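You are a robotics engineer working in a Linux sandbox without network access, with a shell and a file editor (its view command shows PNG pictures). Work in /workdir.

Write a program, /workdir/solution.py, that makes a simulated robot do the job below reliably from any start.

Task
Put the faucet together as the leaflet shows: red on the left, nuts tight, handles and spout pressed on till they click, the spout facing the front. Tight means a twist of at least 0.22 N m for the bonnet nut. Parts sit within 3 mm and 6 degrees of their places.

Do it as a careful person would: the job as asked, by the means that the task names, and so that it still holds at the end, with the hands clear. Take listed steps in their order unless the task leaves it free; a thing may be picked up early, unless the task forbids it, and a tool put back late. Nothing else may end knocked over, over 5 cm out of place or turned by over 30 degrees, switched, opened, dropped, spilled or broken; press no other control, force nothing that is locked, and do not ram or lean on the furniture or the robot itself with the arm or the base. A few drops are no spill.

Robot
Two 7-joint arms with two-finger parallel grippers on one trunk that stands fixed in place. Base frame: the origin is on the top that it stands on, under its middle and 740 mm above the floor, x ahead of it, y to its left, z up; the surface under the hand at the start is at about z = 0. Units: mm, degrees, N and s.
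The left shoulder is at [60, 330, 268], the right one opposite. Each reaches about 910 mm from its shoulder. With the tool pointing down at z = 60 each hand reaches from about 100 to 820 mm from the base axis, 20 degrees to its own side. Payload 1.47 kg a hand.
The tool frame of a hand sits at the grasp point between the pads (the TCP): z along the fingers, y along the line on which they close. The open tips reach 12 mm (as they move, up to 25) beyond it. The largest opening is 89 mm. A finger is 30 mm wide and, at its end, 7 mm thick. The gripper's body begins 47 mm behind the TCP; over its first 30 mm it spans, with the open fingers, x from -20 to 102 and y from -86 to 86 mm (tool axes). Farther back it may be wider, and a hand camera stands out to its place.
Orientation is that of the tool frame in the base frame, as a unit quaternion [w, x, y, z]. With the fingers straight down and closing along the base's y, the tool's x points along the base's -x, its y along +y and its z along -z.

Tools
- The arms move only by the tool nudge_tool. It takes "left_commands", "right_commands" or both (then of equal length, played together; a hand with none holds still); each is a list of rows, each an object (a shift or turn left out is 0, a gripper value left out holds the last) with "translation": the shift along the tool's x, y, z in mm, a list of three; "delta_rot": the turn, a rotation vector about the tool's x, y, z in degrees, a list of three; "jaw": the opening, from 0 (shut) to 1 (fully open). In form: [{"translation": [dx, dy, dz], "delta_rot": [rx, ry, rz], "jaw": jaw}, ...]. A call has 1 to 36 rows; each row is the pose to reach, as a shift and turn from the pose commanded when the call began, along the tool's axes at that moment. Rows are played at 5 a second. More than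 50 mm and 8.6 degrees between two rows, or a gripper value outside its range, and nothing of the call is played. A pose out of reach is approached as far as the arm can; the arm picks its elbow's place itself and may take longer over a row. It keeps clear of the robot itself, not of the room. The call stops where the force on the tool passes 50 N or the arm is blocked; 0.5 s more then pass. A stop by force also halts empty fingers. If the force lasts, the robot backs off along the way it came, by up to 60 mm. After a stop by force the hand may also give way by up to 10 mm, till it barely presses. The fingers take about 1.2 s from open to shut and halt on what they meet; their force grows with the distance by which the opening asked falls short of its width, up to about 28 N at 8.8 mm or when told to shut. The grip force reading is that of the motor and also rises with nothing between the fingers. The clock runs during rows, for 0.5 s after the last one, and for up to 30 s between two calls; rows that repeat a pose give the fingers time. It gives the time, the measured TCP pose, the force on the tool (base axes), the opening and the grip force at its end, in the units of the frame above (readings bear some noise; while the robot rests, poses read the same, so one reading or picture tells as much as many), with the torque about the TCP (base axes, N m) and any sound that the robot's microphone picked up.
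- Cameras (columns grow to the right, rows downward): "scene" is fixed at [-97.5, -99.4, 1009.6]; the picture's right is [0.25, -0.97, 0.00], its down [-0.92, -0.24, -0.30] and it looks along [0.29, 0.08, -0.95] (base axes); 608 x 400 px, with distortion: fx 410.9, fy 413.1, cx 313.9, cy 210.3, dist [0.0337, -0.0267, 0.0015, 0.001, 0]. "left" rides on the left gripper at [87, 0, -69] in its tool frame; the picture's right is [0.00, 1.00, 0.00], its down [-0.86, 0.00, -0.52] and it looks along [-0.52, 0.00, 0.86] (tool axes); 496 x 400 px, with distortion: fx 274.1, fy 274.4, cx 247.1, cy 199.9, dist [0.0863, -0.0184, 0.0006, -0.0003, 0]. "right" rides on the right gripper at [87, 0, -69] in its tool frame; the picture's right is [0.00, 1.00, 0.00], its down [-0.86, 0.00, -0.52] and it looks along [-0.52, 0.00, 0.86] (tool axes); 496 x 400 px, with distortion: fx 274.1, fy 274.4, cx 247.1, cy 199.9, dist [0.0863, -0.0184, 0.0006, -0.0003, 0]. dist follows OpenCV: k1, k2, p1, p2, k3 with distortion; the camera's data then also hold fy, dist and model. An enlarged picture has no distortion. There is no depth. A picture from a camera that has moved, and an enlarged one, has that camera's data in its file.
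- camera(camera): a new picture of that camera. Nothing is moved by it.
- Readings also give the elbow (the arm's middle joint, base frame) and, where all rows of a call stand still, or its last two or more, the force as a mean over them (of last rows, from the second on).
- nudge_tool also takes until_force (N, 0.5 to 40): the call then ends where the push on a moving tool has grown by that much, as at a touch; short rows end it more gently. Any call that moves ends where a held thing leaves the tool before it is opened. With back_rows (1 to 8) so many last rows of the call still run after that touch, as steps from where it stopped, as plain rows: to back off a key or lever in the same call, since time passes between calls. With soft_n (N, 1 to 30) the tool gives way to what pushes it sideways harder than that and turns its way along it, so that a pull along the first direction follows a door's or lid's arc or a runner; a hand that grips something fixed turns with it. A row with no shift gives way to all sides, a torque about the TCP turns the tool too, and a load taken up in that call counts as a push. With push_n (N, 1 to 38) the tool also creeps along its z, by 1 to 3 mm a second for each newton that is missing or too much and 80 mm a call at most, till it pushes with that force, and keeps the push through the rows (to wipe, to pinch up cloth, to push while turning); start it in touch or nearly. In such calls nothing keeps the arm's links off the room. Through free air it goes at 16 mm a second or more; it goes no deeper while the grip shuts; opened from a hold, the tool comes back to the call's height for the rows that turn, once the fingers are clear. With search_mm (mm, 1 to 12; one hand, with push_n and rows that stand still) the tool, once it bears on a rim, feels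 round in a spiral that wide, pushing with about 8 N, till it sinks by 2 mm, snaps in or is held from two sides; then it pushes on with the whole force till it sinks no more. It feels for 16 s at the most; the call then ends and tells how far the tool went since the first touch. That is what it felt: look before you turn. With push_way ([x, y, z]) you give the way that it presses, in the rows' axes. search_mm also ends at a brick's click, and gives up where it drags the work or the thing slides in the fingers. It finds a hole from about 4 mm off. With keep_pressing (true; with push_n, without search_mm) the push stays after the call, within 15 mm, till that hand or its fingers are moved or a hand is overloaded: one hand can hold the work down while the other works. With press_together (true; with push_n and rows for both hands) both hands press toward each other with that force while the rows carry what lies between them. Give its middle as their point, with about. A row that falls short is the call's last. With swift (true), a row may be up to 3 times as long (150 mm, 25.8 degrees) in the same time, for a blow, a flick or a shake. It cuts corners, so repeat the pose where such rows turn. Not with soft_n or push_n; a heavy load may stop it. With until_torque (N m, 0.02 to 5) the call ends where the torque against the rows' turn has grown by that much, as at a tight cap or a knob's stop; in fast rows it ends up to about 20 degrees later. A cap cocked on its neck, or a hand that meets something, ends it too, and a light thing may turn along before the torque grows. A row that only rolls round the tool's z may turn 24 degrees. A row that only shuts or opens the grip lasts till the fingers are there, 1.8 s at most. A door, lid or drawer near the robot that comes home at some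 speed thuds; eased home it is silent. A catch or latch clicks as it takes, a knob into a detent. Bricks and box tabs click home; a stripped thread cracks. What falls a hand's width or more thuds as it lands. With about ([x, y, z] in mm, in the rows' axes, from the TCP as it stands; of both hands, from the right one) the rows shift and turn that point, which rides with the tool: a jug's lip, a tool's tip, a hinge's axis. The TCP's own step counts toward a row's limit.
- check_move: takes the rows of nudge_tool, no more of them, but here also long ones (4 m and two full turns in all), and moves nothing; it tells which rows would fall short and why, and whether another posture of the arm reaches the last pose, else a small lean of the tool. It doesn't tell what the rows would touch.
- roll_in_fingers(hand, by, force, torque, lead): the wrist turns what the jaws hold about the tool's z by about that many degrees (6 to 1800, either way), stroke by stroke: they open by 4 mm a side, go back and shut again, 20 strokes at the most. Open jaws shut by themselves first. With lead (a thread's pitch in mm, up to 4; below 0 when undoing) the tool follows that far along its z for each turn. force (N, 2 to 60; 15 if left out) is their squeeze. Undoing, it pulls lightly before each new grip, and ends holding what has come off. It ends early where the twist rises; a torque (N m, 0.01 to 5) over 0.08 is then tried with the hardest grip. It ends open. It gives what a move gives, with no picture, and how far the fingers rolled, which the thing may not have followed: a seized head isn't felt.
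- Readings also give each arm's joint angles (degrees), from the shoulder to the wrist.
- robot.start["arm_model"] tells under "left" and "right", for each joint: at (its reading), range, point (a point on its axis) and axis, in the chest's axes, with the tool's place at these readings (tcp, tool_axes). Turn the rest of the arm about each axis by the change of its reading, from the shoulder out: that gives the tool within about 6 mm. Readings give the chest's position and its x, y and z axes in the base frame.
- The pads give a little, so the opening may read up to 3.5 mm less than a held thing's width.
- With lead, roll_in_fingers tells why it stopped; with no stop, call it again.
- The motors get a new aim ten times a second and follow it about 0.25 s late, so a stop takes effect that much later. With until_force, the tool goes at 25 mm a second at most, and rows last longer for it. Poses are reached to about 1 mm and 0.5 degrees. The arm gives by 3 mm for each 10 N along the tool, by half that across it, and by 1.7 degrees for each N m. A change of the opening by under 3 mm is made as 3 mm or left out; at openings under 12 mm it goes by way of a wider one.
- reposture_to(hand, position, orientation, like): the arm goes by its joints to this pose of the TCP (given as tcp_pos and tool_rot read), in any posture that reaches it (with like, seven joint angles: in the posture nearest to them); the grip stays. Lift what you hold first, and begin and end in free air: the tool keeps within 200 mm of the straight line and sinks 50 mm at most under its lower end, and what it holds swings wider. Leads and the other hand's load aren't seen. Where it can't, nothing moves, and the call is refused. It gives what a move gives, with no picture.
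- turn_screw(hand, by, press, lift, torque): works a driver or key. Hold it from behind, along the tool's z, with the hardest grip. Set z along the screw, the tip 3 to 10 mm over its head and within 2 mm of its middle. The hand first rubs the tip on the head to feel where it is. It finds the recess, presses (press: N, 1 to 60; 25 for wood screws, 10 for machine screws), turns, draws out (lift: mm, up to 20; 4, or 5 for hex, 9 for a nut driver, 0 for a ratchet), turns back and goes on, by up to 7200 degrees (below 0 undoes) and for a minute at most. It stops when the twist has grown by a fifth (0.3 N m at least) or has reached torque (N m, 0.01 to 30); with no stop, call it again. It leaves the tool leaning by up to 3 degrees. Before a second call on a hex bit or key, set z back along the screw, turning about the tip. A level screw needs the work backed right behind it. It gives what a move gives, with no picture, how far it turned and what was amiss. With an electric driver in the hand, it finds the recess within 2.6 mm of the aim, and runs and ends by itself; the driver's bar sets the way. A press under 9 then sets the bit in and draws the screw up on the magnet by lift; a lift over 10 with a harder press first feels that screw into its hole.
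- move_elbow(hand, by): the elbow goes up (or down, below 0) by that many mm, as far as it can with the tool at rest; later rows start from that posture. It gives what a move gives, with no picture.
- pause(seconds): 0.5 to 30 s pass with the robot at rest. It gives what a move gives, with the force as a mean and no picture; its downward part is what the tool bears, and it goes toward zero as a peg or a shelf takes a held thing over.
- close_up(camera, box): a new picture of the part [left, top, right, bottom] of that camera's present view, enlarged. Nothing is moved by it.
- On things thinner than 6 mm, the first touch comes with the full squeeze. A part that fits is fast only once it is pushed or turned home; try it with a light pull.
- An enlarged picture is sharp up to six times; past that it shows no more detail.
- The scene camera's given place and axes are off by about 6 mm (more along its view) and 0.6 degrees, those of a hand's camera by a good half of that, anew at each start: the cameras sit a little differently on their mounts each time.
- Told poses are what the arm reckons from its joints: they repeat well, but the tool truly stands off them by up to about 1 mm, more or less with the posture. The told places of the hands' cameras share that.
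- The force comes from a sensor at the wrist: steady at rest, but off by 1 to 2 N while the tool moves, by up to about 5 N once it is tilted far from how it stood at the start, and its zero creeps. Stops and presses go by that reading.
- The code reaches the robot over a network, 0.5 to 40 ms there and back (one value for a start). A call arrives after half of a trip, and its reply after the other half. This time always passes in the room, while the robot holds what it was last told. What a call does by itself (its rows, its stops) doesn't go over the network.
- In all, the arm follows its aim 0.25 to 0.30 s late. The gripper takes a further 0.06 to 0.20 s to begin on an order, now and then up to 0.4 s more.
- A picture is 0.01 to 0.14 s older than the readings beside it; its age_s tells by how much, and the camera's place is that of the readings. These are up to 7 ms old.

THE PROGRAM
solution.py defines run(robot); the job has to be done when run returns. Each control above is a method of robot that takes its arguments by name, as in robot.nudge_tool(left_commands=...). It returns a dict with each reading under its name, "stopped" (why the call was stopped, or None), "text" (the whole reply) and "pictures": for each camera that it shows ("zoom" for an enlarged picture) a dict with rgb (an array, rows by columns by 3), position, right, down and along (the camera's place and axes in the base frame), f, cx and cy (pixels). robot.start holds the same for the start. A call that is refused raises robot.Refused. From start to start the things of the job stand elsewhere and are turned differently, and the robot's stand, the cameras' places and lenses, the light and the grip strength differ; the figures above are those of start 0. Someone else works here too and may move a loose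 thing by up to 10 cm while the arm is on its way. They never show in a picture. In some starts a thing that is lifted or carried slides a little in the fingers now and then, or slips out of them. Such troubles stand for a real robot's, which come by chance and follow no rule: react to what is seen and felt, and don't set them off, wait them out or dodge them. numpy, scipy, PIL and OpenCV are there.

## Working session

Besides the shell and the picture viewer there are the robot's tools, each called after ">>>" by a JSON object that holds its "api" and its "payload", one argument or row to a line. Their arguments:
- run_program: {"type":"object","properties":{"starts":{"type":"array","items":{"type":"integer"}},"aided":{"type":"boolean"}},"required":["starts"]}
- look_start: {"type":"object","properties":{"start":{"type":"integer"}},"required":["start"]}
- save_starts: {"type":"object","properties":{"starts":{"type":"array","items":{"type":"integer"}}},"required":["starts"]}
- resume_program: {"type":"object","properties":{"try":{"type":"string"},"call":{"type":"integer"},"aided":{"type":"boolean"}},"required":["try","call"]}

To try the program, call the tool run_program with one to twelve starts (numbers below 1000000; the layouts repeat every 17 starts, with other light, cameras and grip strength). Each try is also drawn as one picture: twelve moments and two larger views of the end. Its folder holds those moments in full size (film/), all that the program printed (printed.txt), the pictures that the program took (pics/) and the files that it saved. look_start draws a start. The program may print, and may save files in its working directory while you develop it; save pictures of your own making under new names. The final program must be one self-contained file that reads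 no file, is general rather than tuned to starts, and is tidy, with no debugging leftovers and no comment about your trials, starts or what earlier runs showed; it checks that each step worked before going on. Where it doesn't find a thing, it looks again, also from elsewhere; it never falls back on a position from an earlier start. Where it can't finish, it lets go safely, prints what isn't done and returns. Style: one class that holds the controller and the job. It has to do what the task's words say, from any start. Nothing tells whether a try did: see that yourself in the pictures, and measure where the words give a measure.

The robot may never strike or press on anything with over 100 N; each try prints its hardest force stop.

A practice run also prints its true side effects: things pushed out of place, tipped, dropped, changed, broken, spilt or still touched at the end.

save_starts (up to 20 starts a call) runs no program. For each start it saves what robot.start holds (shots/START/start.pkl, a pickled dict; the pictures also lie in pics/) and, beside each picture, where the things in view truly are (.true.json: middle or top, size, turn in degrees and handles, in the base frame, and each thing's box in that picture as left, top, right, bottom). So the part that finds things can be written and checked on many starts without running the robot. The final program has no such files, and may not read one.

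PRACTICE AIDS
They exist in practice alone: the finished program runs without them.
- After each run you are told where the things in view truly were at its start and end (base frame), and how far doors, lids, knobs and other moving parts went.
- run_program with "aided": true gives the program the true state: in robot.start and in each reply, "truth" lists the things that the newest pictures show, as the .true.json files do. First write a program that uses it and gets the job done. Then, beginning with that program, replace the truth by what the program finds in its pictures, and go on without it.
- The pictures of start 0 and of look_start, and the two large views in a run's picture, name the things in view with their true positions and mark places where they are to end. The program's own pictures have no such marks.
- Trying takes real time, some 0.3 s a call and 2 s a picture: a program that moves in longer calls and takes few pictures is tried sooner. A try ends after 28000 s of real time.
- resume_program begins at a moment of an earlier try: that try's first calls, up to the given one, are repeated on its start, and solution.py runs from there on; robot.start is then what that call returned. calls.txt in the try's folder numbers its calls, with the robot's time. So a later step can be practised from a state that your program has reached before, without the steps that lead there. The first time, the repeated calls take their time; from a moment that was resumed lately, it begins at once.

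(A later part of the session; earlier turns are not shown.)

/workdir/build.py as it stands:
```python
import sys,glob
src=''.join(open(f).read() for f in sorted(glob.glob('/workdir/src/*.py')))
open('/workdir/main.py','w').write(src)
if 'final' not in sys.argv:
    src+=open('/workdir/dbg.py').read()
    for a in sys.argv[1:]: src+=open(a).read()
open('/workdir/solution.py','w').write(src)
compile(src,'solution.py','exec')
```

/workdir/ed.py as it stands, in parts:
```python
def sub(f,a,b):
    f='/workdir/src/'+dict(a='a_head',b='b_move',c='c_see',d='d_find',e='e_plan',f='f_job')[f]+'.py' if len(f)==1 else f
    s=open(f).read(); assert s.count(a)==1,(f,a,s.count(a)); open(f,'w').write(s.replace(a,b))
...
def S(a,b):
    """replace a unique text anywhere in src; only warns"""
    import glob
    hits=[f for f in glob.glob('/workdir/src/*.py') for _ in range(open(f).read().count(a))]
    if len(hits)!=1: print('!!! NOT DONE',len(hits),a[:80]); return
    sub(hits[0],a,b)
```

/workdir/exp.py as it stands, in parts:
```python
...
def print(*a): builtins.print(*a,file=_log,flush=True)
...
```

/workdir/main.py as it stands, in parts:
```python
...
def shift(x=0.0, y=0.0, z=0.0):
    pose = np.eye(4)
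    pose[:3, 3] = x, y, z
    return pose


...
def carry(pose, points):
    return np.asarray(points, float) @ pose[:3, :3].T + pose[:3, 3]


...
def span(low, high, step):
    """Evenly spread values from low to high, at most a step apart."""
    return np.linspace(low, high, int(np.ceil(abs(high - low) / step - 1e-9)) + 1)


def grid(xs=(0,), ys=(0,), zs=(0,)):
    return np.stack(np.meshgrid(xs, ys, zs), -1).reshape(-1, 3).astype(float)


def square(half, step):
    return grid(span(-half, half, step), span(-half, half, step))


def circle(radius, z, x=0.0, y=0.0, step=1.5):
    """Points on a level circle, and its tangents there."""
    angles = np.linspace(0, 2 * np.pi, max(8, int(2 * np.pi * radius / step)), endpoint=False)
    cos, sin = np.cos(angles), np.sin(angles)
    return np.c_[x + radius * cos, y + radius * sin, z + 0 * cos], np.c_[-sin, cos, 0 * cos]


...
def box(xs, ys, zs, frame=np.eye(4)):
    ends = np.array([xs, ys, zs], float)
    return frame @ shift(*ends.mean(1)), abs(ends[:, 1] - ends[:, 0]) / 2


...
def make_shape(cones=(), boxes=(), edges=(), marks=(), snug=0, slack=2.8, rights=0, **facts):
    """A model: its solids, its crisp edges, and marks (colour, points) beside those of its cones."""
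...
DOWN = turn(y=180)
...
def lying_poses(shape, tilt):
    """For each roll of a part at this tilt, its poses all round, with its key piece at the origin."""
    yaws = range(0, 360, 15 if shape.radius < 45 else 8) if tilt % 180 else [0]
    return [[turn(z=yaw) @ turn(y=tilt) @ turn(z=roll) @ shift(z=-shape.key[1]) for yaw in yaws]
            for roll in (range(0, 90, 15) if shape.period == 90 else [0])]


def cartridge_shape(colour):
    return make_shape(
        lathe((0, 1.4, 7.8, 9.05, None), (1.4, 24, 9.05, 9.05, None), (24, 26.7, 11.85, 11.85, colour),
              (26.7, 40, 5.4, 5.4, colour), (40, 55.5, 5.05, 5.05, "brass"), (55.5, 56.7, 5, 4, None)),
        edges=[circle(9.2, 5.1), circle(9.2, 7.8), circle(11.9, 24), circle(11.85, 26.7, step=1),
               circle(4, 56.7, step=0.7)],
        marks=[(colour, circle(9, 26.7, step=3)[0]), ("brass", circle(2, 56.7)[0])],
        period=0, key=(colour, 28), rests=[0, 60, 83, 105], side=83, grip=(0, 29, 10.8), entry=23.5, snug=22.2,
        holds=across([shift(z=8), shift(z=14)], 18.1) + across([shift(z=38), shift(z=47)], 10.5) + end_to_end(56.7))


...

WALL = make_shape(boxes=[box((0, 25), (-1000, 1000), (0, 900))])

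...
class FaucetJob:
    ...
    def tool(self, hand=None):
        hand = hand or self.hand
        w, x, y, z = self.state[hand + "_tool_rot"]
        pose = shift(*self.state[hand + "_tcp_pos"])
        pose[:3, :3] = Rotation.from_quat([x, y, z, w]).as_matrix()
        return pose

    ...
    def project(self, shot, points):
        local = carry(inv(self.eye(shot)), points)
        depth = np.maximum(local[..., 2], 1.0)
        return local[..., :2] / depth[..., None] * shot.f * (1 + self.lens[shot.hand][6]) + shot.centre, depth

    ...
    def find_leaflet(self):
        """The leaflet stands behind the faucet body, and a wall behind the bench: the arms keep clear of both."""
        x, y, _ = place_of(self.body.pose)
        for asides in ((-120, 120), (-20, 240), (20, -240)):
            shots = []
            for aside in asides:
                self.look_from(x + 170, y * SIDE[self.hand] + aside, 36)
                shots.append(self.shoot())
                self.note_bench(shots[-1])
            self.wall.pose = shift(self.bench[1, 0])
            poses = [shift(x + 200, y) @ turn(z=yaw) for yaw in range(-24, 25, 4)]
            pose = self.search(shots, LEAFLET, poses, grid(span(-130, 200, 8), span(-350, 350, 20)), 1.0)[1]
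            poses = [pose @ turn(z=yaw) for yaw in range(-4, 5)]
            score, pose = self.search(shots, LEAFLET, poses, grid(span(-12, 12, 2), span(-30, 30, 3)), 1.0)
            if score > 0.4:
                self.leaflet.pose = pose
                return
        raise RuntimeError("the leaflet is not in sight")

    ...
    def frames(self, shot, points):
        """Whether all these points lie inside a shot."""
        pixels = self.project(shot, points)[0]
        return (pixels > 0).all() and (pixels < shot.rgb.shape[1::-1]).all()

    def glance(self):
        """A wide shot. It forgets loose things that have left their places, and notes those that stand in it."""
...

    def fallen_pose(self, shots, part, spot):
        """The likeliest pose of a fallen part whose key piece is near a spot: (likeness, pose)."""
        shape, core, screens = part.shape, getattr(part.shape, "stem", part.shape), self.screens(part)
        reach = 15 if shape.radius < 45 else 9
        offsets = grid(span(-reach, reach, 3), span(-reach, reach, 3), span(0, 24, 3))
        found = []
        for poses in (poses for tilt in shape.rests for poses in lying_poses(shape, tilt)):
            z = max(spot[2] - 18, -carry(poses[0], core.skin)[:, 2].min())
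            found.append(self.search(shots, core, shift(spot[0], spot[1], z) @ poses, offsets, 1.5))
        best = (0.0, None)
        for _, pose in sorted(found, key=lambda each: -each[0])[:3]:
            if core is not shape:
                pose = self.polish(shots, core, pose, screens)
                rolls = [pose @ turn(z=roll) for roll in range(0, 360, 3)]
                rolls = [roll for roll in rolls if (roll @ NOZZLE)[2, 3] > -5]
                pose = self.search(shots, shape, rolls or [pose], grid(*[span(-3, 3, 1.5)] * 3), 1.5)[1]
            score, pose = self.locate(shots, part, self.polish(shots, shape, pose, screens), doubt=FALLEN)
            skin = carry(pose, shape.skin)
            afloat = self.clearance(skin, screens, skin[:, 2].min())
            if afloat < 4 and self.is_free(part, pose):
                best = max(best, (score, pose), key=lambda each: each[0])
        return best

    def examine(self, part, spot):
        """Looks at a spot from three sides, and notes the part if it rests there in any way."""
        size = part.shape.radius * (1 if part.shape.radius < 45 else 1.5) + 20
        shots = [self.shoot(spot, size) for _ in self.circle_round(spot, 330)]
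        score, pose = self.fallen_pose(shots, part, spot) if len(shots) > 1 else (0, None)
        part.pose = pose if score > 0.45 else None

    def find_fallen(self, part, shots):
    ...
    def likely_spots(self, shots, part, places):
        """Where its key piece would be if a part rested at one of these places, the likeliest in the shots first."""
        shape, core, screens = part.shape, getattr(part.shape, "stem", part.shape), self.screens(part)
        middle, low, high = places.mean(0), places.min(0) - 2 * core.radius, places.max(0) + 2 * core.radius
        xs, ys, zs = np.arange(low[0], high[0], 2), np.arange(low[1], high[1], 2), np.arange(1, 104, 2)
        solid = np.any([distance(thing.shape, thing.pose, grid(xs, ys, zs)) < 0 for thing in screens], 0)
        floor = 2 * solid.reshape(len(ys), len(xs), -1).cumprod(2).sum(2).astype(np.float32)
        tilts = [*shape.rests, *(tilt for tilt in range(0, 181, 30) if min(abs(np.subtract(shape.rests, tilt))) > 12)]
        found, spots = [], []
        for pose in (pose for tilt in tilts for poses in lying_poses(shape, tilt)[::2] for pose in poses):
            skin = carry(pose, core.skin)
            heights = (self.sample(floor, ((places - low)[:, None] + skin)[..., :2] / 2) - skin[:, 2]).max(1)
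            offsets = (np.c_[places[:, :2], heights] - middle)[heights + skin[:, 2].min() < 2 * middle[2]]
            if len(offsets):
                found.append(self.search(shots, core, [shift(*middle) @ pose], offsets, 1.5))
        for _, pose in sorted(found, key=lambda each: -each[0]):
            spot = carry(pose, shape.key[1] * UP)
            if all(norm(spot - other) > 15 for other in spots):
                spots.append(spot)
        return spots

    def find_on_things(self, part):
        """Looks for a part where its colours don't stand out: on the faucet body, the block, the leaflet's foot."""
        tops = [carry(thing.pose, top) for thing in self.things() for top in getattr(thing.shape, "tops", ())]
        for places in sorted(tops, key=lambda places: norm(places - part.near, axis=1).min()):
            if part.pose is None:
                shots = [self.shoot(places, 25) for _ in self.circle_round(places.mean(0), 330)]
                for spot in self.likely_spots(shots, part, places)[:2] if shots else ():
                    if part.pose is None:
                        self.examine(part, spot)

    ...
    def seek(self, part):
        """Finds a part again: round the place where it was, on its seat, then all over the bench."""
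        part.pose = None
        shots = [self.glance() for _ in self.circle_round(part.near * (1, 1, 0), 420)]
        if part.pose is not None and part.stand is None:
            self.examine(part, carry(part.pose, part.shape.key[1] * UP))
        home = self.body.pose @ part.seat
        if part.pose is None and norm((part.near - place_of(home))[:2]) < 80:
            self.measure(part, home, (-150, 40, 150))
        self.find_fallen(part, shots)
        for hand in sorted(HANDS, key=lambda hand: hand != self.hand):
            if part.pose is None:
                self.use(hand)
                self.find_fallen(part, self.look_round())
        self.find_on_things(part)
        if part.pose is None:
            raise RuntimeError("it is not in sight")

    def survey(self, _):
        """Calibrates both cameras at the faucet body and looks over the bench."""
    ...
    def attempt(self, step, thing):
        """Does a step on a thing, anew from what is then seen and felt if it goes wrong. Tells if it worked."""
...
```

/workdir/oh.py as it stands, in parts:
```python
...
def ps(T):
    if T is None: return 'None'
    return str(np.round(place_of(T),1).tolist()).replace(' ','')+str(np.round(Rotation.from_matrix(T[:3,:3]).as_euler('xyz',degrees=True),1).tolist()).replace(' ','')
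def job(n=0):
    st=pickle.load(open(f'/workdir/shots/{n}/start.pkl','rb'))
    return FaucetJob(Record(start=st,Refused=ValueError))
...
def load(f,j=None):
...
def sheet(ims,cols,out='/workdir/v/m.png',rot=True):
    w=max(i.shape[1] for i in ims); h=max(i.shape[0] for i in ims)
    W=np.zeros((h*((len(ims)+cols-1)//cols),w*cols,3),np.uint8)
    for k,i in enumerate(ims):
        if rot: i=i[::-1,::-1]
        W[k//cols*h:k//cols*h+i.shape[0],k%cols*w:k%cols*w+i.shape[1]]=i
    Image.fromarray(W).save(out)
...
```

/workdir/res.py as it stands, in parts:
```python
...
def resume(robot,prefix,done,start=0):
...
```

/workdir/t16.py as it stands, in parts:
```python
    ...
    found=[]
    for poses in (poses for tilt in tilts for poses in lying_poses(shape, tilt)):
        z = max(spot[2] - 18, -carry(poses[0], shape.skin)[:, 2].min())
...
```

```bash
cd /workdir; cat sm.sh lg.sh; cat res.py x1.py x4.py; grep -n "bell" runs/035_start89/log.txt | grep -v "locate\|shot" | cut -c1-200 | head -60
```

```text
# sm.sh run [from] [to] [width]: log without calls and locates
awk -v a="${2:-.}" -v b="${3:-@@@}" '!on && $0~a {on=1; print; next} on{print; if($0~b) exit}' runs/$1/log.txt | grep -v '^   [#sc]\|^ locate\|take ok\|leave ok\|recover ok\|seek ok\|lean_in_hole [a-z ]*0.[0-3]' | sed 's/stopped in row \([0-9]*\) ([a-z]* hand): /ROW\1 /; s/; the commanded.*//; s/\(look_in_hand[^]]*]\[[^]]*]\) \([0-9.]*\).* \([0-9.]*\)\[.* \([0-9.]*\)\[.*(/\1 \2 \3 \4 (/; s/\.0\([],]\)/\1/g' | cut -c1-${4:-190}
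# lg.sh run from-pattern to-pattern [width] [nth]: condensed log (first match only)
awk -v a="$2" -v b="$3" -v n="${5:-1}" '!on && $0~a {c++; if(c==n){on=1; print; next}} on{print; if($0~b) exit}' runs/$1/log.txt | grep -v '^   shot s[0-9]*_identify' | sed 's/stopped in row \([0-9]*\) ([a-z]* hand): the force on the tool changed.*/STOP\1/; s/ j\[[^]]*\]//; s/np.float64//; s/ ([0-9.]*s)$//' | cut -c1-${4:-200}

# resume support: rebuild the state from a saved shot
def resume(robot,prefix,done,start=0):
    import glob
    d=pickle.load(open(glob.glob('/workdir/'+prefix+'*.pkl')[0],'rb'))
    st=pickle.load(open(f'/workdir/{prefix.rsplit("/",1)[0]}/start.pkl','rb')) if start is None else pickle.load(open(f'/workdir/shots/{start}/start.pkl','rb'))
    spy=Spy(robot); now=dict(robot.start); spy.start=st
    j=FaucetJob(spy); j.state.update(now); j.state.update(robot.pause(seconds=0.5))
    j.aim={h:j.tool(h) for h in HANDS}; j.lens=d['lens']; j.gains=d.get('gains',j.gains); j.hand=d['hand']
    for t in [j.body,j.leaflet,j.block]+j.parts: t.pose=d['world'][t.name]
    j.bench=d.get('bench',place_of(j.body.pose)+[[-420,-640,0],[410,640,0]]); j.wall.pose=shift(j.bench[1,0])
    j.body_seen_by=d.get('seen_by',{})
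    for p in j.parts[:done]: p.placed=p.done=p.clicked=True
    return j
def run(robot):
    j=resume(robot,'runs/030_start73/s151',9,None)
    part=j.spout; part.placed=True; part.pose=j.body.pose@part.seat
    j.press_home(part); j.check_seat(part)
    j.park()
# practice only: lets go of parts in mid-carry to exercise the recovery
CAP=5000
import sys as _sys
_glide=FaucetJob.glide; _dice=[None]; _drops=[0]
def glide(self,poses,**o):
    if _dice[0] is None: _dice[0]=np.random.default_rng(int(abs(self.robot.start['left_tcp_pos'][0]*1000+self.robot.start['right_tcp_pos'][1]*10)))
    d=_dice[0]
    if self.held and _sys._getframe(1).f_code.co_name=='gets_to' and _drops[0]<5 and d.random()<0.33:
        _drops[0]+=1
        k=min(int(d.integers(3,12) if d.random()<0.7 else d.integers(3,max(4,len(poses)))),len(poses),30)
        rows=self.rows((poses+poses[-1:]*2)[:k+2]); rows[k-1]['jaw']=min(1,(self.held.width+12)/89)
        log('==== FORCED DROP',self.held.part.name,k,len(poses))
        self.state.update(self.robot.nudge_tool(**{self.hand+'_commands':rows})); self.aim[self.hand]=self.tool()
        raise RuntimeError('DROP')
    return _glide(self,poses,**o)
FaucetJob.glide=glide
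90:     hot trim bell [447.3,-14.5,0.0][0.0,0.0,0.0]
91:     cold trim bell [180.3,8.4,0.0][0.0,0.0,0.0]
349: choose hot trim bell left take [447.3,-14.5,39.6][0.0,0.0,135.0] 0.0 o63.6 leave [319.3,50.3,83.6][-0.0,-0.0,119.8] 1.4 o63.6 drop 0 (19.9s)
359: look_at_grip hot trim bell [0.5,-0.2,-39.3][0.0,0.0,-135.0] (0.7s)
362:==== FORCED DROP hot trim bell 6 9
388: fallen_pose hot trim bell [484.93  78.54  20.  ] 0.90 [485.2,79.9,0.2][1.1,0.2,-2.6] (3.2s)
390: choose hot trim bell left take [485.2,79.6,39.8][0.0,-0.0,27.4] 1.8 o63.6 leave [319.3,50.3,83.6][-0.0,-0.0,119.8] 1.4 o63.6 drop 0 (14.5s)
400: look_at_grip hot trim bell [0.1,0.4,-39.9][0.0,0.0,-30.0] (0.8s)
425: fallen_pose hot trim bell [483.31  81.37  20.  ] 0.90 [483.3,81.6,0.1][0.2,0.2,-4.3] (4.3s)
429: choose hot trim bell right take [483.4,81.5,39.8][-0.0,-0.0,-19.3] 1.8 o63.6 leave [319.3,50.3,83.6][0.0,-0.0,-120.2] 1.2 o63.6 drop 0 (21.3s)
441: look_at_grip hot trim bell [-0.8,0.1,-39.4][0.0,0.0,15.0] (0.8s)
444:==== FORCED DROP hot trim bell 3 15
469: fallen_pose hot trim bell [445.87  66.69  20.  ] 0.89 [446.0,66.2,0.0][-0.7,-0.6,-0.5] (3.7s)
471: choose hot trim bell right take [445.9,66.3,39.6][0.0,-0.0,-135.5] 0.0 o63.6 leave [319.7,50.5,83.6][0.0,-0.0,-119.9] 1.2 o63.6 drop 0 (15.5s)
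481: look_at_grip hot trim bell [-0.3,-0.0,-39.6][0.0,0.0,135.0] (0.9s)
486: look_in_hand hot trim bell [0.2,0.1,-40.0][-0.3,0.2,135.0] (1.7s)
502: measure hot trim bell [0.7,-0.1,0.3][0.0,0.0,-0.0] (10.0s)
504: choose cold trim bell right take [180.3,8.4,39.6][0.0,-0.0,-105.0] 0.3 o63.6 leave [320.0,-51.1,83.6][0.0,-0.0,-119.9] 1.4 o63.6 drop 0 (20.6s)
514: look_at_grip cold trim bell [-0.6,-0.3,-39.6][0.0,0.0,105.0] (0.7s)
517:==== FORCED DROP cold trim bell 6 9
553: fallen_pose cold trim bell [ 86. -32.   8.] 0.85 [68.4,-29.7,36.4][179.9,0.8,-177.6] (2.8s)
558: choose cold trim bell left take [82.7,-46.1,37.4][-0.9,-39.6,131.7] 8.3 o70 leave [474.7,516.1,45.7][0.0,44.0,108.0] 11.4 o70 drop 0 (62.3s)
574: look_in_hand cold trim bell [16.7,-0.0,-17.0][-139.0,19.7,67.5] (1.0s)
612: fallen_pose cold trim bell [478. 508.  32.] 0.75 [474.8,522.6,23.9][124.3,81.2,51.1] (3.3s)
614: choose cold trim bell left take [482.1,498.8,33.4][0.0,-25.0,107.1] 3.1 o70 leave [483.0,499.0,32.3][0.0,55.0,72.0] 17.2 o70 drop 0 (14.8s)
656: fallen_pose cold trim bell [498. 520.  32.] 0.69 [496.0,538.3,24.8][143.0,83.2,54.0] (2.9s)
658: choose cold trim bell left take [496.6,513.4,34.1][0.0,-25.4,91.2] 3.4 o70 leave [477.0,519.0,32.3][-0.0,55.0,108.0] 17.1 o70 drop 0 (21.3s)
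671: look_in_hand cold trim bell [20.0,0.0,-20.2][0.6,69.8,-179.6] (1.2s)
697: fallen_pose cold trim bell [478.7  517.21  20.  ] 0.91 [478.7,517.4,0.2][0.3,0.1,-1.3] (4.7s)
699: choose cold trim bell left take [478.7,517.4,39.8][0.0,0.0,-151.3] 0.0 o63.6 leave [319.0,-51.3,83.6][0.0,-0.0,119.8] 1.2 o63.6 drop 0 (17.2s)
709: look_at_grip cold trim bell [0.1,0.4,-39.5][0.0,0.0,150.0] (0.7s)
712:==== FORCED DROP cold trim bell 11 31
778: fallen_pose cold trim bell [382. -44.  16.] 0.22 [403.2,-53.5,44.4][-156.0,70.5,25.5] (4.9s)
789: fallen_pose cold trim bell [382. -12.  32.] 0.30 [367.7,-18.7,10.8][1.7,3.2,5.3] (3.4s)
800: fallen_pose cold trim bell [382. -76.   8.] 0.22 [403.5,-58.4,43.1][169.0,73.8,-11.4] (3.3s)
847: fallen_pose cold trim bell [382.  -4.   8.] 0.25 [406.6,-2.9,37.4][99.8,53.4,-81.8] (3.8s)
859: fallen_pose cold trim bell [382. -48.  24.] 0.29 [369.8,-37.8,12.2][4.5,-10.9,8.1] (7.4s)
869: fallen_pose cold trim bell [382.  84.   8.] 0.26 [369.8,83.5,6.7][-9.4,5.9,9.7] (6.3s)
888: fallen_pose cold trim bell [331.25 242.1   48.  ] 0.00 None (5.0s)
902: fallen_pose cold trim bell [397.38 356.4   58.64] 0.16 [401.0,343.3,40.4][85.5,53.0,-127.7] (3.0s)
921: fallen_pose cold trim bell [624.   279.53  31.89] 0.29 [637.4,253.2,21.3][-162.6,64.4,-67.5] (6.8s)
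932: fallen_pose cold trim bell [593.71 245.9   32.64] 0.00 None (5.2s)
950: fallen_pose cold trim bell [319.72  51.71  66.87] 0.00 None (10.7s)
962: fallen_pose cold trim bell [323.83   3.72  96.64] 0.21 [321.0,-2.2,73.3][-13.3,17.1,-15.3] (7.0s)
981: fallen_pose cold trim bell [ 577.44 -131.47   24.06] 0.00 None (7.7s)
991: fallen_pose cold trim bell [ 557.47 -132.52   24.06] 0.40 [547.6,-99.5,20.1][-115.4,81.9,162.0] (3.3s)
1055: fallen_pose cold trim bell [382. -40.   8.] 0.21 [404.0,-50.6,41.8][-165.5,71.0,15.8] (5.2s)
1066: fallen_pose cold trim bell [382.  -8.  24.] 0.31 [368.0,-19.3,10.6][1.0,2.4,5.7] (5.1s)
1076: fallen_pose cold trim bell [382. -72.   8.] 0.22 [403.6,-57.9,43.5][177.7,72.5,-2.7] (9.0s)
1125: fallen_pose cold trim bell [382. -16.  16.] 0.20 [405.0,-3.9,40.5][163.3,69.5,-17.3] (6.4s)
1135: fallen_pose cold trim bell [382.  72.  16.] 0.28 [405.1,79.9,43.3][-179.7,81.0,0.2] (6.7s)
1146: fallen_pose cold trim bell [382.  20.   8.] 0.24 [402.6,36.5,47.9][174.0,71.1,-5.7] (7.7s)
1166: fallen_pose cold trim bell [366.08 291.36  56.09] 0.22 [371.4,295.4,33.7][-10.0,-17.6,-15.9] (4.5s)
1177: fallen_pose cold trim bell [439.77 311.59  50.06] 0.00 None (3.3s)
1198: fallen_pose cold trim bell [624.   279.53  31.89] 0.31 [666.3,255.1,22.0][-156.6,62.8,-60.9] (6.3s)
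1210: fallen_pose cold trim bell [597.71 246.11  32.64] 0.07 [607.8,229.6,23.6][-31.3,-15.0,2.6] (2.9s)
1229: fallen_pose cold trim bell [319.72  51.71  66.87] 0.00 None (4.0s)
1241: fallen_pose cold trim bell [323.83   3.72  96.64] 0.23 [325.8,7.3,72.1][6.9,10.7,9.5] (3.7s)
1260: fallen_pose cold trim bell [ 585.43 -131.05   24.06] 0.17 [560.3,-112.4,50.9][-172.9,22.7,138.4] (3.0s)
1271: fallen_pose cold trim bell [ 557.47 -132.52   24.06] 0.40 [548.2,-100.3,17.9][-114.4,86.0,160.4] (4.7s)
```

```bash
cd /workdir && cat dbg.py; cat ed.py; grep -n "bell" runs/035_start88/log.txt | grep -v "locate\|shot" | cut -c1-200 | head -30
```

```text
# ======== debug hooks
import pickle, time, traceback
from PIL import Image
np.set_printoptions(precision=2,suppress=True,linewidth=200)
_t0=time.time(); CAP=2000
_log=open('log.txt','w'); _n=[0]; _calls=[0]; _truth={}
def log(*a): print(*a,file=_log,flush=True)
def ps(T):
    if T is None: return 'None'
    return str(np.round(place_of(T),1).tolist()).replace(' ','')+str(np.round(Rotation.from_matrix(T[:3,:3]).as_euler('xyz',degrees=True),1).tolist()).replace(' ','')
class Spy:
    def __init__(s,r): s._r=r; s.start=r.start; s.Refused=r.Refused
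    def __getattr__(s,n):
        f=getattr(s._r,n)
        def g(**kw):
            _calls[0]+=1
            if _calls[0]>CAP: raise KeyError('time cap')
            r=f(**kw)
            if r.get('truth') and r.get('pictures'): _truth['t']=r['truth']
            h=kw.get('hand') or ('left' if 'left_commands' in kw else 'right')
            if n=='check_move':
                if 'every' not in r['text']: log('   check',h,r['text'][:170])
            elif 't' in r and n not in('close_up','camera'):
                w,x,y,z=r[h+'_tool_rot']; T=shift(*r[h+'_tcp_pos']); T[:3,:3]=Rotation.from_quat([x,y,z,w]).as_matrix()
                extra=[l[:150] for l in r['text'].split('\n') if not l.startswith(('left_','right_','t:','chest','stopped')) and 'joints allow' not in l]
                o={k:v for k,v in kw.items() if not k.endswith('commands') and k not in('hand','position','orientation','like')}
                log(f"   #{_calls[0]} {r['t']} {h[0]} {n[:5]}{len(kw.get(h+'_commands',[]))} {o or ''} {ps(T@DOWN)} F{r[h+'_force']} o{r[h+'_opening']} g{r[h+'_gripper_force']} j{[round(a) for a in r[h+'_joint angles']]} {(r['stopped'] or '')[:90]} {extra or ''}".replace(', ',','))
            return r
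        return g
_shoot=FaucetJob.shoot
def shoot(self,*a,**k):
    import sys
    s=_shoot(self,*a,**k); _n[0]+=1
    fr=sys._getframe(1); tag=fr.f_code.co_name; p=fr.f_locals.get('part')
    if tag in('look_at','<listcomp>'): tag=fr.f_back.f_code.co_name; p=fr.f_back.f_locals.get('part')
    name=f"s{_n[0]:03d}_{tag.strip('<>')}"+('_'+p.name.replace(' ','_') if p is not None else '')
    Image.fromarray(s.rgb).save(name+'.png',compress_level=3)
    d={k:v for k,v in vars(s).items() if k not in('rgb','layers','fingers')}
    d.update(gains=dict(self.gains),seen_by=self.body_seen_by,truth=_truth.pop('t',None),lens={h:v.copy() for h,v in self.lens.items()},call=_calls[0],bench=self.bench,world={t.name:t.pose for t in [self.body,self.leaflet,self.block]+self.parts},held=self.held and (self.held.part.name,self.held.pose))
    pickle.dump(d,open(name+'.pkl','wb')); s.name=name; s.truth=d['truth']
    log('   shot',name)
    return s
FaucetJob.shoot=shoot

def _wrap(name,after):
    f=getattr(FaucetJob,name,None)
    if f is None: return
    def g(self,*a,**k):
        t=time.time()
        try: r=f(self,*a,**k)
        except RuntimeError as e: log(f' !{name}: {e}'); raise
        m=after(self,r,*a,**k)
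        if m is not None: log(f' {name}',m,f'({time.time()-t:.1f}s)')
        return r
    setattr(FaucetJob,name,g)
def world(s): return ''.join(f'\n     {t.name} {ps(t.pose)}' for t in [s.body,s.leaflet,s.block]+s.parts)
_wrap('calibrate',lambda s,r:f'{s.hand} {s.lens[s.hand]*[1,1,1,1,1,1,100]} {ps(s.body.pose)}')
_wrap('locate',lambda s,r,shots,part,pose,*a,**k:f'{part.name} {r[0]:.2f} {ps(r[1])} from {ps(pose)}' if r[0]>0.5 or not a or a[0]!=24 else None)
_wrap('survey',lambda s,r,_:str(s.bench.ravel())+world(s))
_wrap('choose',lambda s,r,part,plans:r and f'{part.name} {r.hand} take {ps(s.resting(part)@r.grasp@DOWN)} {r.take.cost:.1f} o{r.take.opening} leave {ps(r.goal@r.grasp@DOWN)} {r.leave.cost:.1f} o{r.leave.opening} drop {r.drop}' or 'none')
_wrap('look_at_grip',lambda s,r,**k:f'{s.held.part.name} {ps(DOWN@s.held.pose)}')
_wrap('look_in_hand',lambda s,r,**k:f'{s.held.part.name} {ps(DOWN@s.held.pose)}')
_wrap('measure',lambda s,r,part,home,*a:f'{part.name} {ps(inv(home)@part.pose) if part.pose is not None else None}')
_wrap('lean_in_hole',lambda s,r,shots,part,pose:f'{part.name} {r[0]:.2f} {ps(r[1])} from {ps(pose)}')
_wrap('look_at_goal',lambda s,r,g,b:f'{(r-g)[0,3]:.2f} {(r-g)[1,3]:.2f}')
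_wrap('sink',lambda s,r,tool,*a:f'short {r:.1f} off {(s.tool()-tool)[:2,3]}')
_wrap('fallen_pose',lambda s,r,shots,part,spot:f'{part.name} {spot} {r[0]:.2f} {ps(r[1])}')
for _k in('install','take','leave','seek','stand_up','tighten','press_home','recover'): _wrap(_k,lambda s,r,*a,**k:'ok')
def run(robot):
    pickle.dump(dict(robot.start),open('start.pkl','wb'))
    j=FaucetJob(Spy(robot))
    try: j.run()
    except Exception: log(traceback.format_exc()); print('CRASH',traceback.format_exc().strip().split('\n')[-1][:150])
def sub(f,a,b):
    f='/workdir/src/'+dict(a='a_head',b='b_move',c='c_see',d='d_find',e='e_plan',f='f_job')[f]+'.py' if len(f)==1 else f
    s=open(f).read(); assert s.count(a)==1,(f,a,s.count(a)); open(f,'w').write(s.replace(a,b))
def method(name,text):
    """replace (or with text='' delete) a method of the class"""
    import glob,re
    for f in sorted(glob.glob('/workdir/src/*.py')):
        s=open(f).read()
        m=re.search(r'(    @staticmethod\n)?    def '+name+r'\(.*?\n(?=\n    (def|@|#)|\n\n|\Z)',s,re.S)
        if m:
            t=text.strip('\n')
            open(f,'w').write(s[:m.start()]+t+'\n'+s[m.end():] if t else s[:m.start()-1]+s[m.end():]); return
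    raise KeyError(name)
def S(a,b):
    """replace a unique text anywhere in src; only warns"""
    import glob
    hits=[f for f in glob.glob('/workdir/src/*.py') for _ in range(open(f).read().count(a))]
    if len(hits)!=1: print('!!! NOT DONE',len(hits),a[:80]); return
    sub(hits[0],a,b)
86:     hot trim bell [480.6,-50.7,0.0][0.0,0.0,0.0]
87:     cold trim bell [249.1,-337.1,0.0][0.0,0.0,0.0]
550: choose hot trim bell left take [480.6,-50.7,39.6][0.0,0.0,135.0] 0.0 o63.6 leave [370.1,99.8,83.6][-0.0,-0.0,120.0] 1.4 o63.6 drop 0 (18.2s)
560: look_at_grip hot trim bell [0.6,0.0,-39.8][0.0,0.0,-135.0] (0.6s)
586: fallen_pose hot trim bell [472.13 -63.03  20.  ] 0.90 [471.7,-63.4,0.1][-0.1,-0.0,0.3] (6.3s)
588: choose hot trim bell left take [471.7,-63.4,39.7][0.0,-0.0,135.3] 0.0 o63.6 leave [370.1,99.8,83.6][-0.0,-0.0,120.0] 1.4 o63.6 drop 0 (20.1s)
598: look_at_grip hot trim bell [0.4,-0.1,-39.3][0.0,0.0,-135.0] (0.9s)
601:==== FORCED DROP hot trim bell 8 11
631: fallen_pose hot trim bell [430. -28.   8.] 0.09 [453.4,-26.4,46.7][-172.3,62.4,15.2] (4.2s)
642: fallen_pose hot trim bell [430.  96.   8.] 0.12 [416.1,105.7,42.0][171.3,11.7,-168.6] (5.1s)
652: fallen_pose hot trim bell [430.  32.   8.] 0.08 [435.9,36.4,52.8][168.5,7.6,92.9] (7.9s)
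719: fallen_pose hot trim bell [430. -24.   8.] 0.28 [456.1,-31.7,37.2][159.7,84.5,-20.6] (10.4s)
730: fallen_pose hot trim bell [430.   8.  40.] 0.00 None (4.6s)
740: fallen_pose hot trim bell [426.  40.  72.] 0.18 [412.2,66.2,62.7][20.5,-3.1,2.8] (4.0s)
789: fallen_pose hot trim bell [430.  64.  24.] 0.00 None (3.7s)
800: fallen_pose hot trim bell [430. -20.  24.] 0.17 [437.2,-9.7,41.5][58.6,85.7,-124.7] (3.6s)
810: fallen_pose hot trim bell [430.  12.  16.] 0.25 [428.9,5.8,27.5][46.0,85.9,-141.0] (3.7s)
828: fallen_pose hot trim bell [330.42  17.52  64.  ] 0.21 [348.1,20.9,73.2][-156.2,76.5,22.5] (12.0s)
839: fallen_pose hot trim bell [402.3   93.63  65.57] 0.28 [424.5,99.6,71.7][100.5,69.9,-82.0] (5.9s)
858: fallen_pose hot trim bell [621.06  97.29  32.64] 0.00 None (2.9s)
868: fallen_pose hot trim bell [576.44 132.52  31.11] 0.21 [572.7,123.7,37.0][165.6,25.4,-170.4] (6.3s)
889: fallen_pose hot trim bell [ 715.61 -277.12   24.06] 0.11 [721.3,-260.8,7.2][16.9,-3.3,1.4] (5.8s)
897: fallen_pose hot trim bell [ 699.12 -249.4    32.64] 0.08 [671.9,-265.1,37.8][-172.3,26.3,170.6] (3.3s)
914: fallen_pose hot trim bell [332.88 246.55  48.  ] 0.29 [322.7,230.7,26.7][-61.9,72.9,25.9] (5.7s)
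926: fallen_pose hot trim bell [338.76 326.73  49.76] 0.18 [317.8,311.1,63.0][-172.3,34.4,-124.7] (5.7s)
956: fallen_pose hot trim bell [434. -12.   8.] 0.27 [418.5,-19.1,5.6][9.5,4.4,-1.9] (8.1s)
966: fallen_pose hot trim bell [434.  24.   8.] 0.23 [457.9,40.6,34.8][-166.7,70.2,14.2] (11.8s)
976: fallen_pose hot trim bell [434.  80.   8.] 0.16 [452.2,84.7,52.5][171.4,64.4,-9.9] (8.6s)
1026: fallen_pose hot trim bell [430. -28.  24.] 0.20 [437.6,-12.1,40.3][-31.0,88.1,144.7] (8.6s)
1037: fallen_pose hot trim bell [430.   4.   8.] 0.00 None (7.4s)
```

```bash
cd /workdir && cat > t17.py <<'E'
from oh import *
j=job(0); ims=[]
for run,pt in (('035_start88',(779,309,22.)),('035_start89',(731,305,18.))):
    fs=sorted(glob.glob(f'runs/{run}/s*glance.pkl'))
    n=0
    last=[l for l in open(f'runs/{run}/log.txt')]
    k=max(i for i,l in enumerate(last) if 'FORCED DROP' in l)
    first=int(next(l for l in last[k:] if 'shot' in l).split('shot s')[1][:3])
    for f in fs:
        num=int(f.split('/s')[-1][:3])
        if num<first or num>first+60: continue
        s=load(f,j)
        px,d=j.project(s,np.array(pt))
        ok=j.frames(s,np.array(pt)+square(20,40))
        print(run,num,s.hand,s.call,px.round(),ok,ps(s.tool@DOWN))
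        if ok and n<3:
            n+=1
            im=cv2.resize(s.rgb,None,fx=1,fy=1)
            for q in j.project(s,grid(j.bench[1,0],span(-700,700,10)))[0]: cv2.circle(im,tuple(np.clip(q,-9,9999).astype(int).tolist()),1,(255,0,255),-1)
            cv2.circle(im,tuple(px.astype(int).tolist()),22,(255,255,0),1)
            ims.append(im)
    print(j.bench,ps(j.leaflet.pose))
sheet(ims,3)
E
python3 t17.py
```

```text
035_start88 163 left 575 [-414. -141.] False [565.6,-2.8,314.5][13.8,-6.5,167.7]
035_start88 166 left 580 [ 474. -320.] False [343.2,-13.4,304.0][24.1,2.6,-99.4]
035_start88 168 left 584 [ 80. 235.] True [416.9,-158.9,314.4][-13.6,-6.5,105.2]
035_start88 180 left 617 [-43. -66.] False [341.5,18.9,397.1][0.0,18.1,162.5]
035_start88 186 left 625 [ 207. -167.] False [338.5,283.5,396.8][0.2,17.8,176.7]
035_start88 196 left 637 [-212. -580.] False [250.5,158.6,396.5][0.1,0.1,160.4]
035_start88 201 left 645 [ 543. -200.] False [324.5,538.4,401.8][0.0,9.9,-165.1]
035_start88 206 left 652 [261. -36.] False [376.8,330.3,375.6][0.0,29.9,180.0]
035_start88 214 left 662 [ 923. -469.] False [165.9,552.3,397.6][0.1,-0.1,-150.0]
[[ -50. -590.    0.]
 [ 780.  690.    0.]] [548.1,-76.0,0.0][0.0,0.0,1.0]
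035_start89 167 left 675 [437. 140.] True [460.0,626.9,314.0][13.5,-6.5,-124.4]
035_start89 170 left 680 [230. 308.] True [384.9,417.8,303.3][24.1,2.9,-31.4]
035_start89 171 left 683 [ 476. -211.] False [548.2,430.4,314.2][-13.3,-6.4,172.7]
035_start89 172 left 687 [-18. -24.] False [341.7,19.0,397.5][-0.0,17.8,162.7]
035_start89 181 left 698 [ 214. -111.] False [339.0,283.3,397.1][0.2,18.1,176.8]
035_start89 189 left 708 [-122. -419.] False [250.7,158.5,396.7][-0.2,0.2,160.3]
035_start89 191 left 713 [ 518. -137.] False [325.2,538.5,402.3][-0.1,10.0,-164.8]
035_start89 192 left 716 [263.  -1.] False [377.1,330.0,375.7][0.0,29.9,-179.9]
035_start89 199 left 725 [ 824. -353.] False [165.7,552.2,396.9][0.2,0.2,-150.0]
035_start89 209 right 762 [ 104. -186.] False [342.1,-18.6,397.6][0.1,18.0,-162.3]
035_start89 216 right 771 [-170. -145.] False [338.5,-283.7,396.9][0.1,18.0,-176.7]
035_start89 222 right 779 [ -416. -1450.] False [250.8,-158.0,397.1][0.2,-0.0,-160.3]
035_start89 223 right 783 [-390.   15.] False [324.8,-538.4,401.7][-0.1,10.0,164.8]
035_start89 226 right 788 [-142.   -0.] False [377.0,-330.0,375.6][0.1,30.1,-180.0]
[[-100. -640.    0.]
 [ 730.  650.    0.]] [514.8,69.5,0.0][0.0,0.0,3.0]
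```

View /workdir/v/m.png

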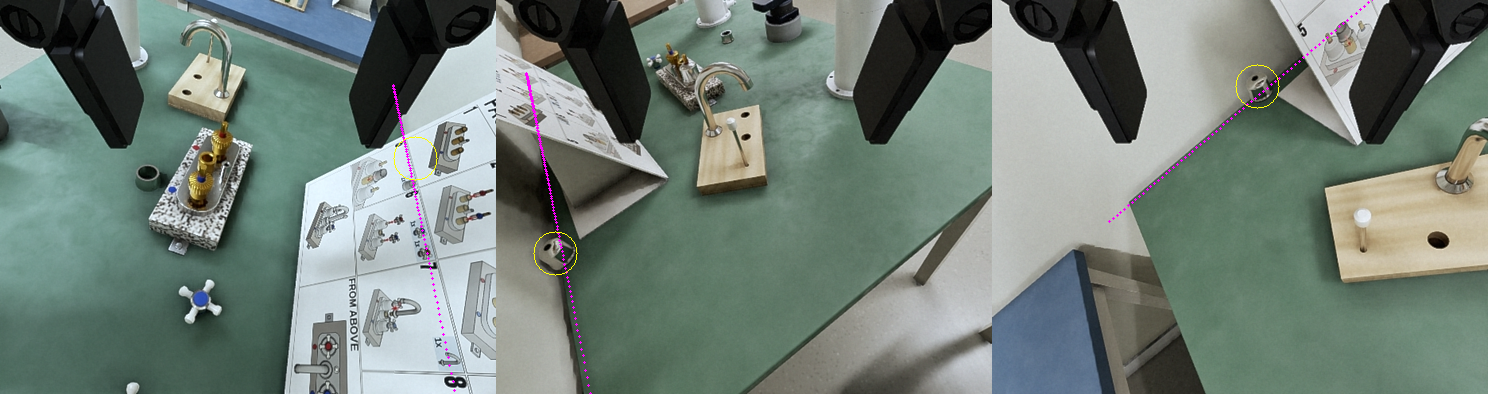

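```bash
cd /workdir && cp -r src src_035 && cat > e3.py <<'E'
from ed import *
S('''def cartridge_shape(colour):''','''def leaning_tilts(shape):
    """The tilts at which a part rests only if it leans on something."""
    return [tilt for tilt in range(0, 181, 30) if min(abs(np.subtract(shape.rests, tilt))) > 12]


def cartridge_shape(colour):''')
S('''        tilts = [*shape.rests, *(tilt for tilt in range(0, 181, 30) if min(abs(np.subtract(shape.rests, tilt))) > 12)]
        found, spots = [], []
''','''        found, spots, tilts = [], [], [*shape.rests, *leaning_tilts(shape)]
''')
S('def fallen_pose(self, shots, part, spot):','def fallen_pose(self, shots, part, spot, tilts):')
S('for poses in (poses for tilt in shape.rests for poses in lying_poses(shape, tilt)):','for poses in (poses for tilt in tilts for poses in lying_poses(shape, tilt)):')
S('''        score, pose = self.fallen_pose(shots, part, spot) if len(shots) > 1 else (0, None)
        part.pose = pose if score > 0.45 else None
''','''        part.pose = None
        for tilts, least in ((part.shape.rests, 0.45), (leaning_tilts(part.shape), 0.55)):
            if part.pose is None and len(shots) > 1:
                score, pose = self.fallen_pose(shots, part, spot, tilts)
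                part.pose = pose if score > least else None
''')
S('''WALL = make_shape(boxes=[box((0, 25), (-1000, 1000), (0, 900))])''',
'''WALL = make_shape(boxes=[box((0, 25), (-1000, 1000), (0, 900))],
                  tops=[grid(span(-32, 4, 4), span(y, y + 220, 4), 5) for y in range(-660, 660, 220)])''')
S('self.wall.pose = shift(self.bench[1, 0])','self.wall.pose = shift(self.bench[1, 0] + 10)')
S('''"""Looks for a part where its colours don't stand out: on the faucet body, the block, the leaflet's foot."""''',
'''"""Looks for a part where it doesn't stand out: on the faucet body or the block, at the leaflet or the wall."""''')
S('''            raise RuntimeError("it is not in sight")
''','''            raise RuntimeError("it is not in sight")
        self.wall.pose = shift(carry(part.pose, part.shape.skin)[:, 0].max(initial=self.wall.pose[0, 3]))
''')
sub('dbg.py',"lambda s,r,shots,part,spot:f'{part.name} {spot}","lambda s,r,shots,part,spot,tilts:f'{part.name} {spot}")
sub('res.py','shift(j.bench[1,0])','shift(j.bench[1,0]+10)')
sub('oh.py','shift(j.bench[1,0])','shift(j.bench[1,0]+10)')
E
python3 e3.py; grep -n -A8 "FORCED DROP" runs/035_start88/log.txt | tail -9 | cut -c1-200; grep -n -A8 "FORCED DROP" runs/035_start87/log.txt | tail -9 | cut -c1-200; grep -c "install ok" runs/035_start8[78]/log.txt; sed -n '570,576p' runs/035_start88/calls.txt | cut -c1-120; grep -n -B3 -A3 "shot s124_" runs/035_start87/log.txt | cut -c1-200
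```

```text
601:==== FORCED DROP hot trim bell 8 11
602-   #568 1048.9 l nudge10  [369.1,99.6,190.4][-0.2,-0.1,120.1] F[0.2,0.6,-0.7] o53.6 g0.1 j[32,-14,4,138,1,56,-24]  
603- !leave: DROP
604- !install: DROP
605-   #569 1050.4 l nudge1  [369.4,99.2,190.7][-0.2,-0.1,120.0] F[0.6,0.3,-0.1] o0.0 g22.0 j[32,-14,4,138,1,56,-24]  
606-   #570 1052.0 l nudge1  [369.4,99.2,190.7][-0.2,-0.1,120.0] F[0.6,0.4,-0.1] o47.9 g0.0 j[32,-14,4,138,1,56,-24]  
607-   #572 1054.6 l nudge10  [370.1,98.7,240.9][-0.2,-0.1,120.0] F[0.4,0.6,-0.1] o47.9 g0.1 j[32,-16,4,132,1,65,-24]  
608- recover ok (4.4s)
609-   #574 1058.3 l nudge11  [565.6,-2.8,314.5][13.8,-6.5,167.7] F[0.5,0.1,-0.4] o88.9 g0.1 j[27,30,1,63,14,90,16]  
518:==== FORCED DROP hot handle 5 21
519-   #470 849.7 r nudge7  [436.5,-421.5,137.7][0.1,0.0,134.4] F[-0.5,0.4,-0.4] o67.9 g0.0 j[-7,-8,-6,142,-1,46,33]  
520- !leave: DROP
521- !install: DROP
522-   #471 851.4 r nudge1  [436.5,-421.8,137.6][0.0,-0.0,134.4] F[-0.7,0.2,-0.5] o0.0 g22.6 j[-7,-8,-6,142,-1,46,33]  
523-   #472 853.2 r nudge1  [436.5,-421.8,137.5][0.0,-0.0,134.4] F[-0.7,0.4,-0.5] o62.1 g0.0 j[-7,-8,-6,142,-1,46,33]  
524-   #474 856.0 r nudge11  [436.7,-422.7,197.3][-0.0,0.1,134.4] F[-0.6,0.5,-0.3] o62.1 g0.1 j[-7,-14,-6,137,-2,57,33]  
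525- recover ok (5.6s)
526-   #476 860.4 r nudge11  [482.1,-455.1,314.2][13.4,-6.5,-179.1] F[-0.6,0.8,-0.4] o88.7 g0.0 j[-4,-5,-5,109,-15,81,-7]  
runs/035_start87/log.txt:7
runs/035_start88/log.txt:4
570 1052.0 s nudge_tool
571 1052.0 s check_move
572 1054.6 s nudge_tool
573 1054.9 s check_move
574 1058.3 s nudge_tool
575 1058.3 s close_up
576 1058.4 s close_up
533-   shot s122_glance
534-   shot s123_identify
535-   #488 880.6 r nudge18  [566.4,-363.6,243.0][13.7,-6.3,-160.7] F[-0.6,0.4,-0.3] o88.7 g0.1 j[-20,9,24,105,-20,70,-9]  
536:   shot s124_examine_hot_handle
537-   #491 886.3 r nudge25  [474.4,-363.0,231.8][-23.9,2.9,43.6] F[-1.0,0.8,-0.4] o88.7 g0.0 j[-31,-23,32,142,-10,44,143]  
538-   #492 887.7 r repos0  [474.6,-362.6,232.1][-23.9,2.9,43.7] F[-1.0,0.4,-0.3] o88.7 g0.1 j[2,-20,2,141,-27,48,156]  
539-   shot s125_examine_hot_handle
```

```bash
cd /workdir && cat > x1.py <<'E'
def run(robot):
    if robot.start['t']<1000:
        j=resume(robot,'runs/035_start87/s122',7,None); part=j.parts[7]; part.near=np.array([436,-421,100.])
    else:
        j=resume(robot,'runs/035_start88/s163',4,None); part=j.parts[4]; part.near=np.array([369,99,150.])
    part.pose=None
    print(j.attempt(j.install,part))
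    j.attempt(j.withdraw,j.stands)
E
python3 build.py res.py x1.py
```

```text
(no output)
```

>>> {"api": "resume_program", "payload": {
  "try": "035_start87",
  "call": 474
}}

```text
start 87: the program ran to its end; ended at 1220 s after 183 calls; force stops 0; side effects: none; picture: runs/036_start87/film.png
truly, at the start (base frame, mm): trim bell middle [295.0, -607.0, 18.0], turned 12.0 degrees; cold cartridge middle [289.0, -29.0, 28.0], turned -43.0 degrees; trim bell middle [280.0, -178.0, 18.0], turned 10.0 degrees; spout collar middle [176.0, -264.0, 12.0], turned -78.0 degrees; lift rod middle [373.0, 189.0, 66.0], turned -86.0 degrees; bonnet nut middle [199.0, -388.0, 7.0], turned 56.0 degrees; hot handle middle [404.0, -534.0, 16.0], turned -63.0 degrees; bonnet nut middle [264.0, -453.0, 7.0], turned -106.0 degrees; cold handle middle [498.0, -336.0, 16.0], turned -58.0 degrees; faucet spout middle [403.0, 83.0, 84.0], turned -86.0 degrees; drilled block middle [406.0, 123.0, 14.0], turned -86.0 degrees; leaflet middle [660.0, -306.0, 133.0], turned -92.0 degrees
truly, at the end (base frame, mm): trim bell middle [370.0, -149.0, 62.0], turned -35.0 degrees; spout collar middle [364.0, -200.0, 56.0], turned -47.0 degrees; lift rod middle [373.0, 189.0, 66.0], turned -86.0 degrees; hot handle middle [370.0, -149.0, 101.0], turned -180.0 degrees; cold handle middle [498.0, -336.0, 16.0], turned -58.0 degrees; faucet spout middle [403.0, 83.0, 84.0], turned -86.0 degrees; head cover middle [405.0, 852.0, 50.0], turned -90.0 degrees; head cover middle [405.0, 907.0, 50.0], turned -90.0 degrees; peg board middle [350.0, 935.0, 10.0], turned -90.0 degrees
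True
```

>>> {"api": "resume_program", "payload": {
  "try": "035_start88",
  "call": 572
}}

```text
start 88: the program crashed; ended at 5084 s after 2001 calls; force stops 0; side effects: none; picture: runs/037_start88/film.png
truly, at the start (base frame, mm): hot cartridge middle [314.0, 172.0, 28.0], turned -32.0 degrees; trim bell middle [481.0, -49.0, 18.0], turned 177.0 degrees; cold cartridge middle [462.0, 152.0, 28.0], turned 138.0 degrees; trim bell middle [249.0, -337.0, 18.0], turned -105.0 degrees; spout collar middle [280.0, 20.0, 12.0], turned 173.0 degrees; bonnet nut middle [262.0, -77.0, 7.0], turned -103.0 degrees; hot handle middle [395.0, -263.0, 16.0], turned -79.0 degrees; bonnet nut middle [173.0, -210.0, 7.0], turned -139.0 degrees; cold handle middle [424.0, -140.0, 16.0], turned -101.0 degrees; faucet spout middle [278.0, 285.0, 84.0], turned -88.0 degrees; leaflet middle [642.0, -74.0, 133.0], turned -88.0 degrees; drilled block middle [282.0, 325.0, 14.0], turned -88.0 degrees
truly, at the end (base frame, mm): hot cartridge middle [370.0, 101.0, 73.0], turned 89.0 degrees; trim bell middle [779.0, 552.0, 22.0], turned -14.0 degrees; cold cartridge middle [370.0, -1.0, 73.0], turned -97.0 degrees; trim bell middle [249.0, -337.0, 18.0], turned -105.0 degrees; spout collar middle [280.0, 20.0, 12.0], turned 173.0 degrees; lift rod middle [253.0, 392.0, 66.0], turned -88.0 degrees; bonnet nut middle [370.0, -1.0, 68.0], turned -88.0 degrees; hot handle middle [395.0, -263.0, 16.0], turned -79.0 degrees; cold handle middle [424.0, -140.0, 16.0], turned -101.0 degrees; faucet spout middle [278.0, 285.0, 84.0], turned -88.0 degrees; leaflet middle [642.0, -74.0, 133.0], turned -88.0 degrees
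hot trim bell: it doesn't stay upright
Traceback (most recent call last):
  File "solution.py", line 1873, in run
    print(j.attempt(j.install,part))
          ~~~~~~~~~^^^^^^^^^^^^^^^^
  File "solution.py", line 1759, in attempt
    step(thing)
    ~~~~^^^^^^^
  File "solution.py", line 1829, in g
    try: r=f(self,*a,**k)
           ~^^^^^^^^^^^^^
  File "solution.py", line 1706, in install
    self.make_ready(part)
    ~~~~~~~~~~~~~~~^^^^^^
  File "solution.py", line 1723, in make_ready
    self.seek(part)
    ~~~~~~~~~^^^^^^
  File "solution.py", line 1829, in g
    try: r=f(self,*a,**k)
           ~^^^^^^^^^^^^^
  File "solution.py", line 1219, in seek
    self.find_on_things(part)
    ~~~~~~~~~~~~~~~~~~~^^^^^^
  File "solution.py", line 1199, in find_on_things
    self.examine(part, spot)
    ~~~~~~~~~~~~^^^^^^^^^^^^
  File "solution.py", line 1156, in examine
    shots = [self.shoot(spot, size) for _ in self.circle_round(spot, 330)]
                                             ~~~~~~~~~~~~~~~~~^^^^^^^^^^^
  File "solution.py", line 1127, in circle_round
    if any(self.gets_to(view, FULL_OPENING) for view in views):
       ~~~^^^^^^^^^^^^^^^^^^^^^^^^^^^^^^^^^^^^^^^^^^^^^^^^^^^^
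  File "solution.py", line 1127, in <genexpr>
    if any(self.gets_to(view, FULL_OPENING) for view in views):
           ~~~~~~~~~~~~^^^^^^^^^^^^^^^^^^^^
  File "solution.py", line 625, in gets_to
    self.raise_elbow()
    ~~~~~~~~~~~~~~~~^^
  File "solution.py", line 654, in raise_elbow
    self.state.update(self.robot.move_elbow(hand=hand, by=150))
                      ~~~~~~~~~~~~~~~~~~~~~^^^^^^^^^^^^^^^^^^^
  File "solution.py", line 1796, in g
    if _calls[0]>CAP: raise KeyError('time cap')
                      ^^^^^^^^^^^^^^^^^^^^^^^^^^
KeyError: 'time cap'
```

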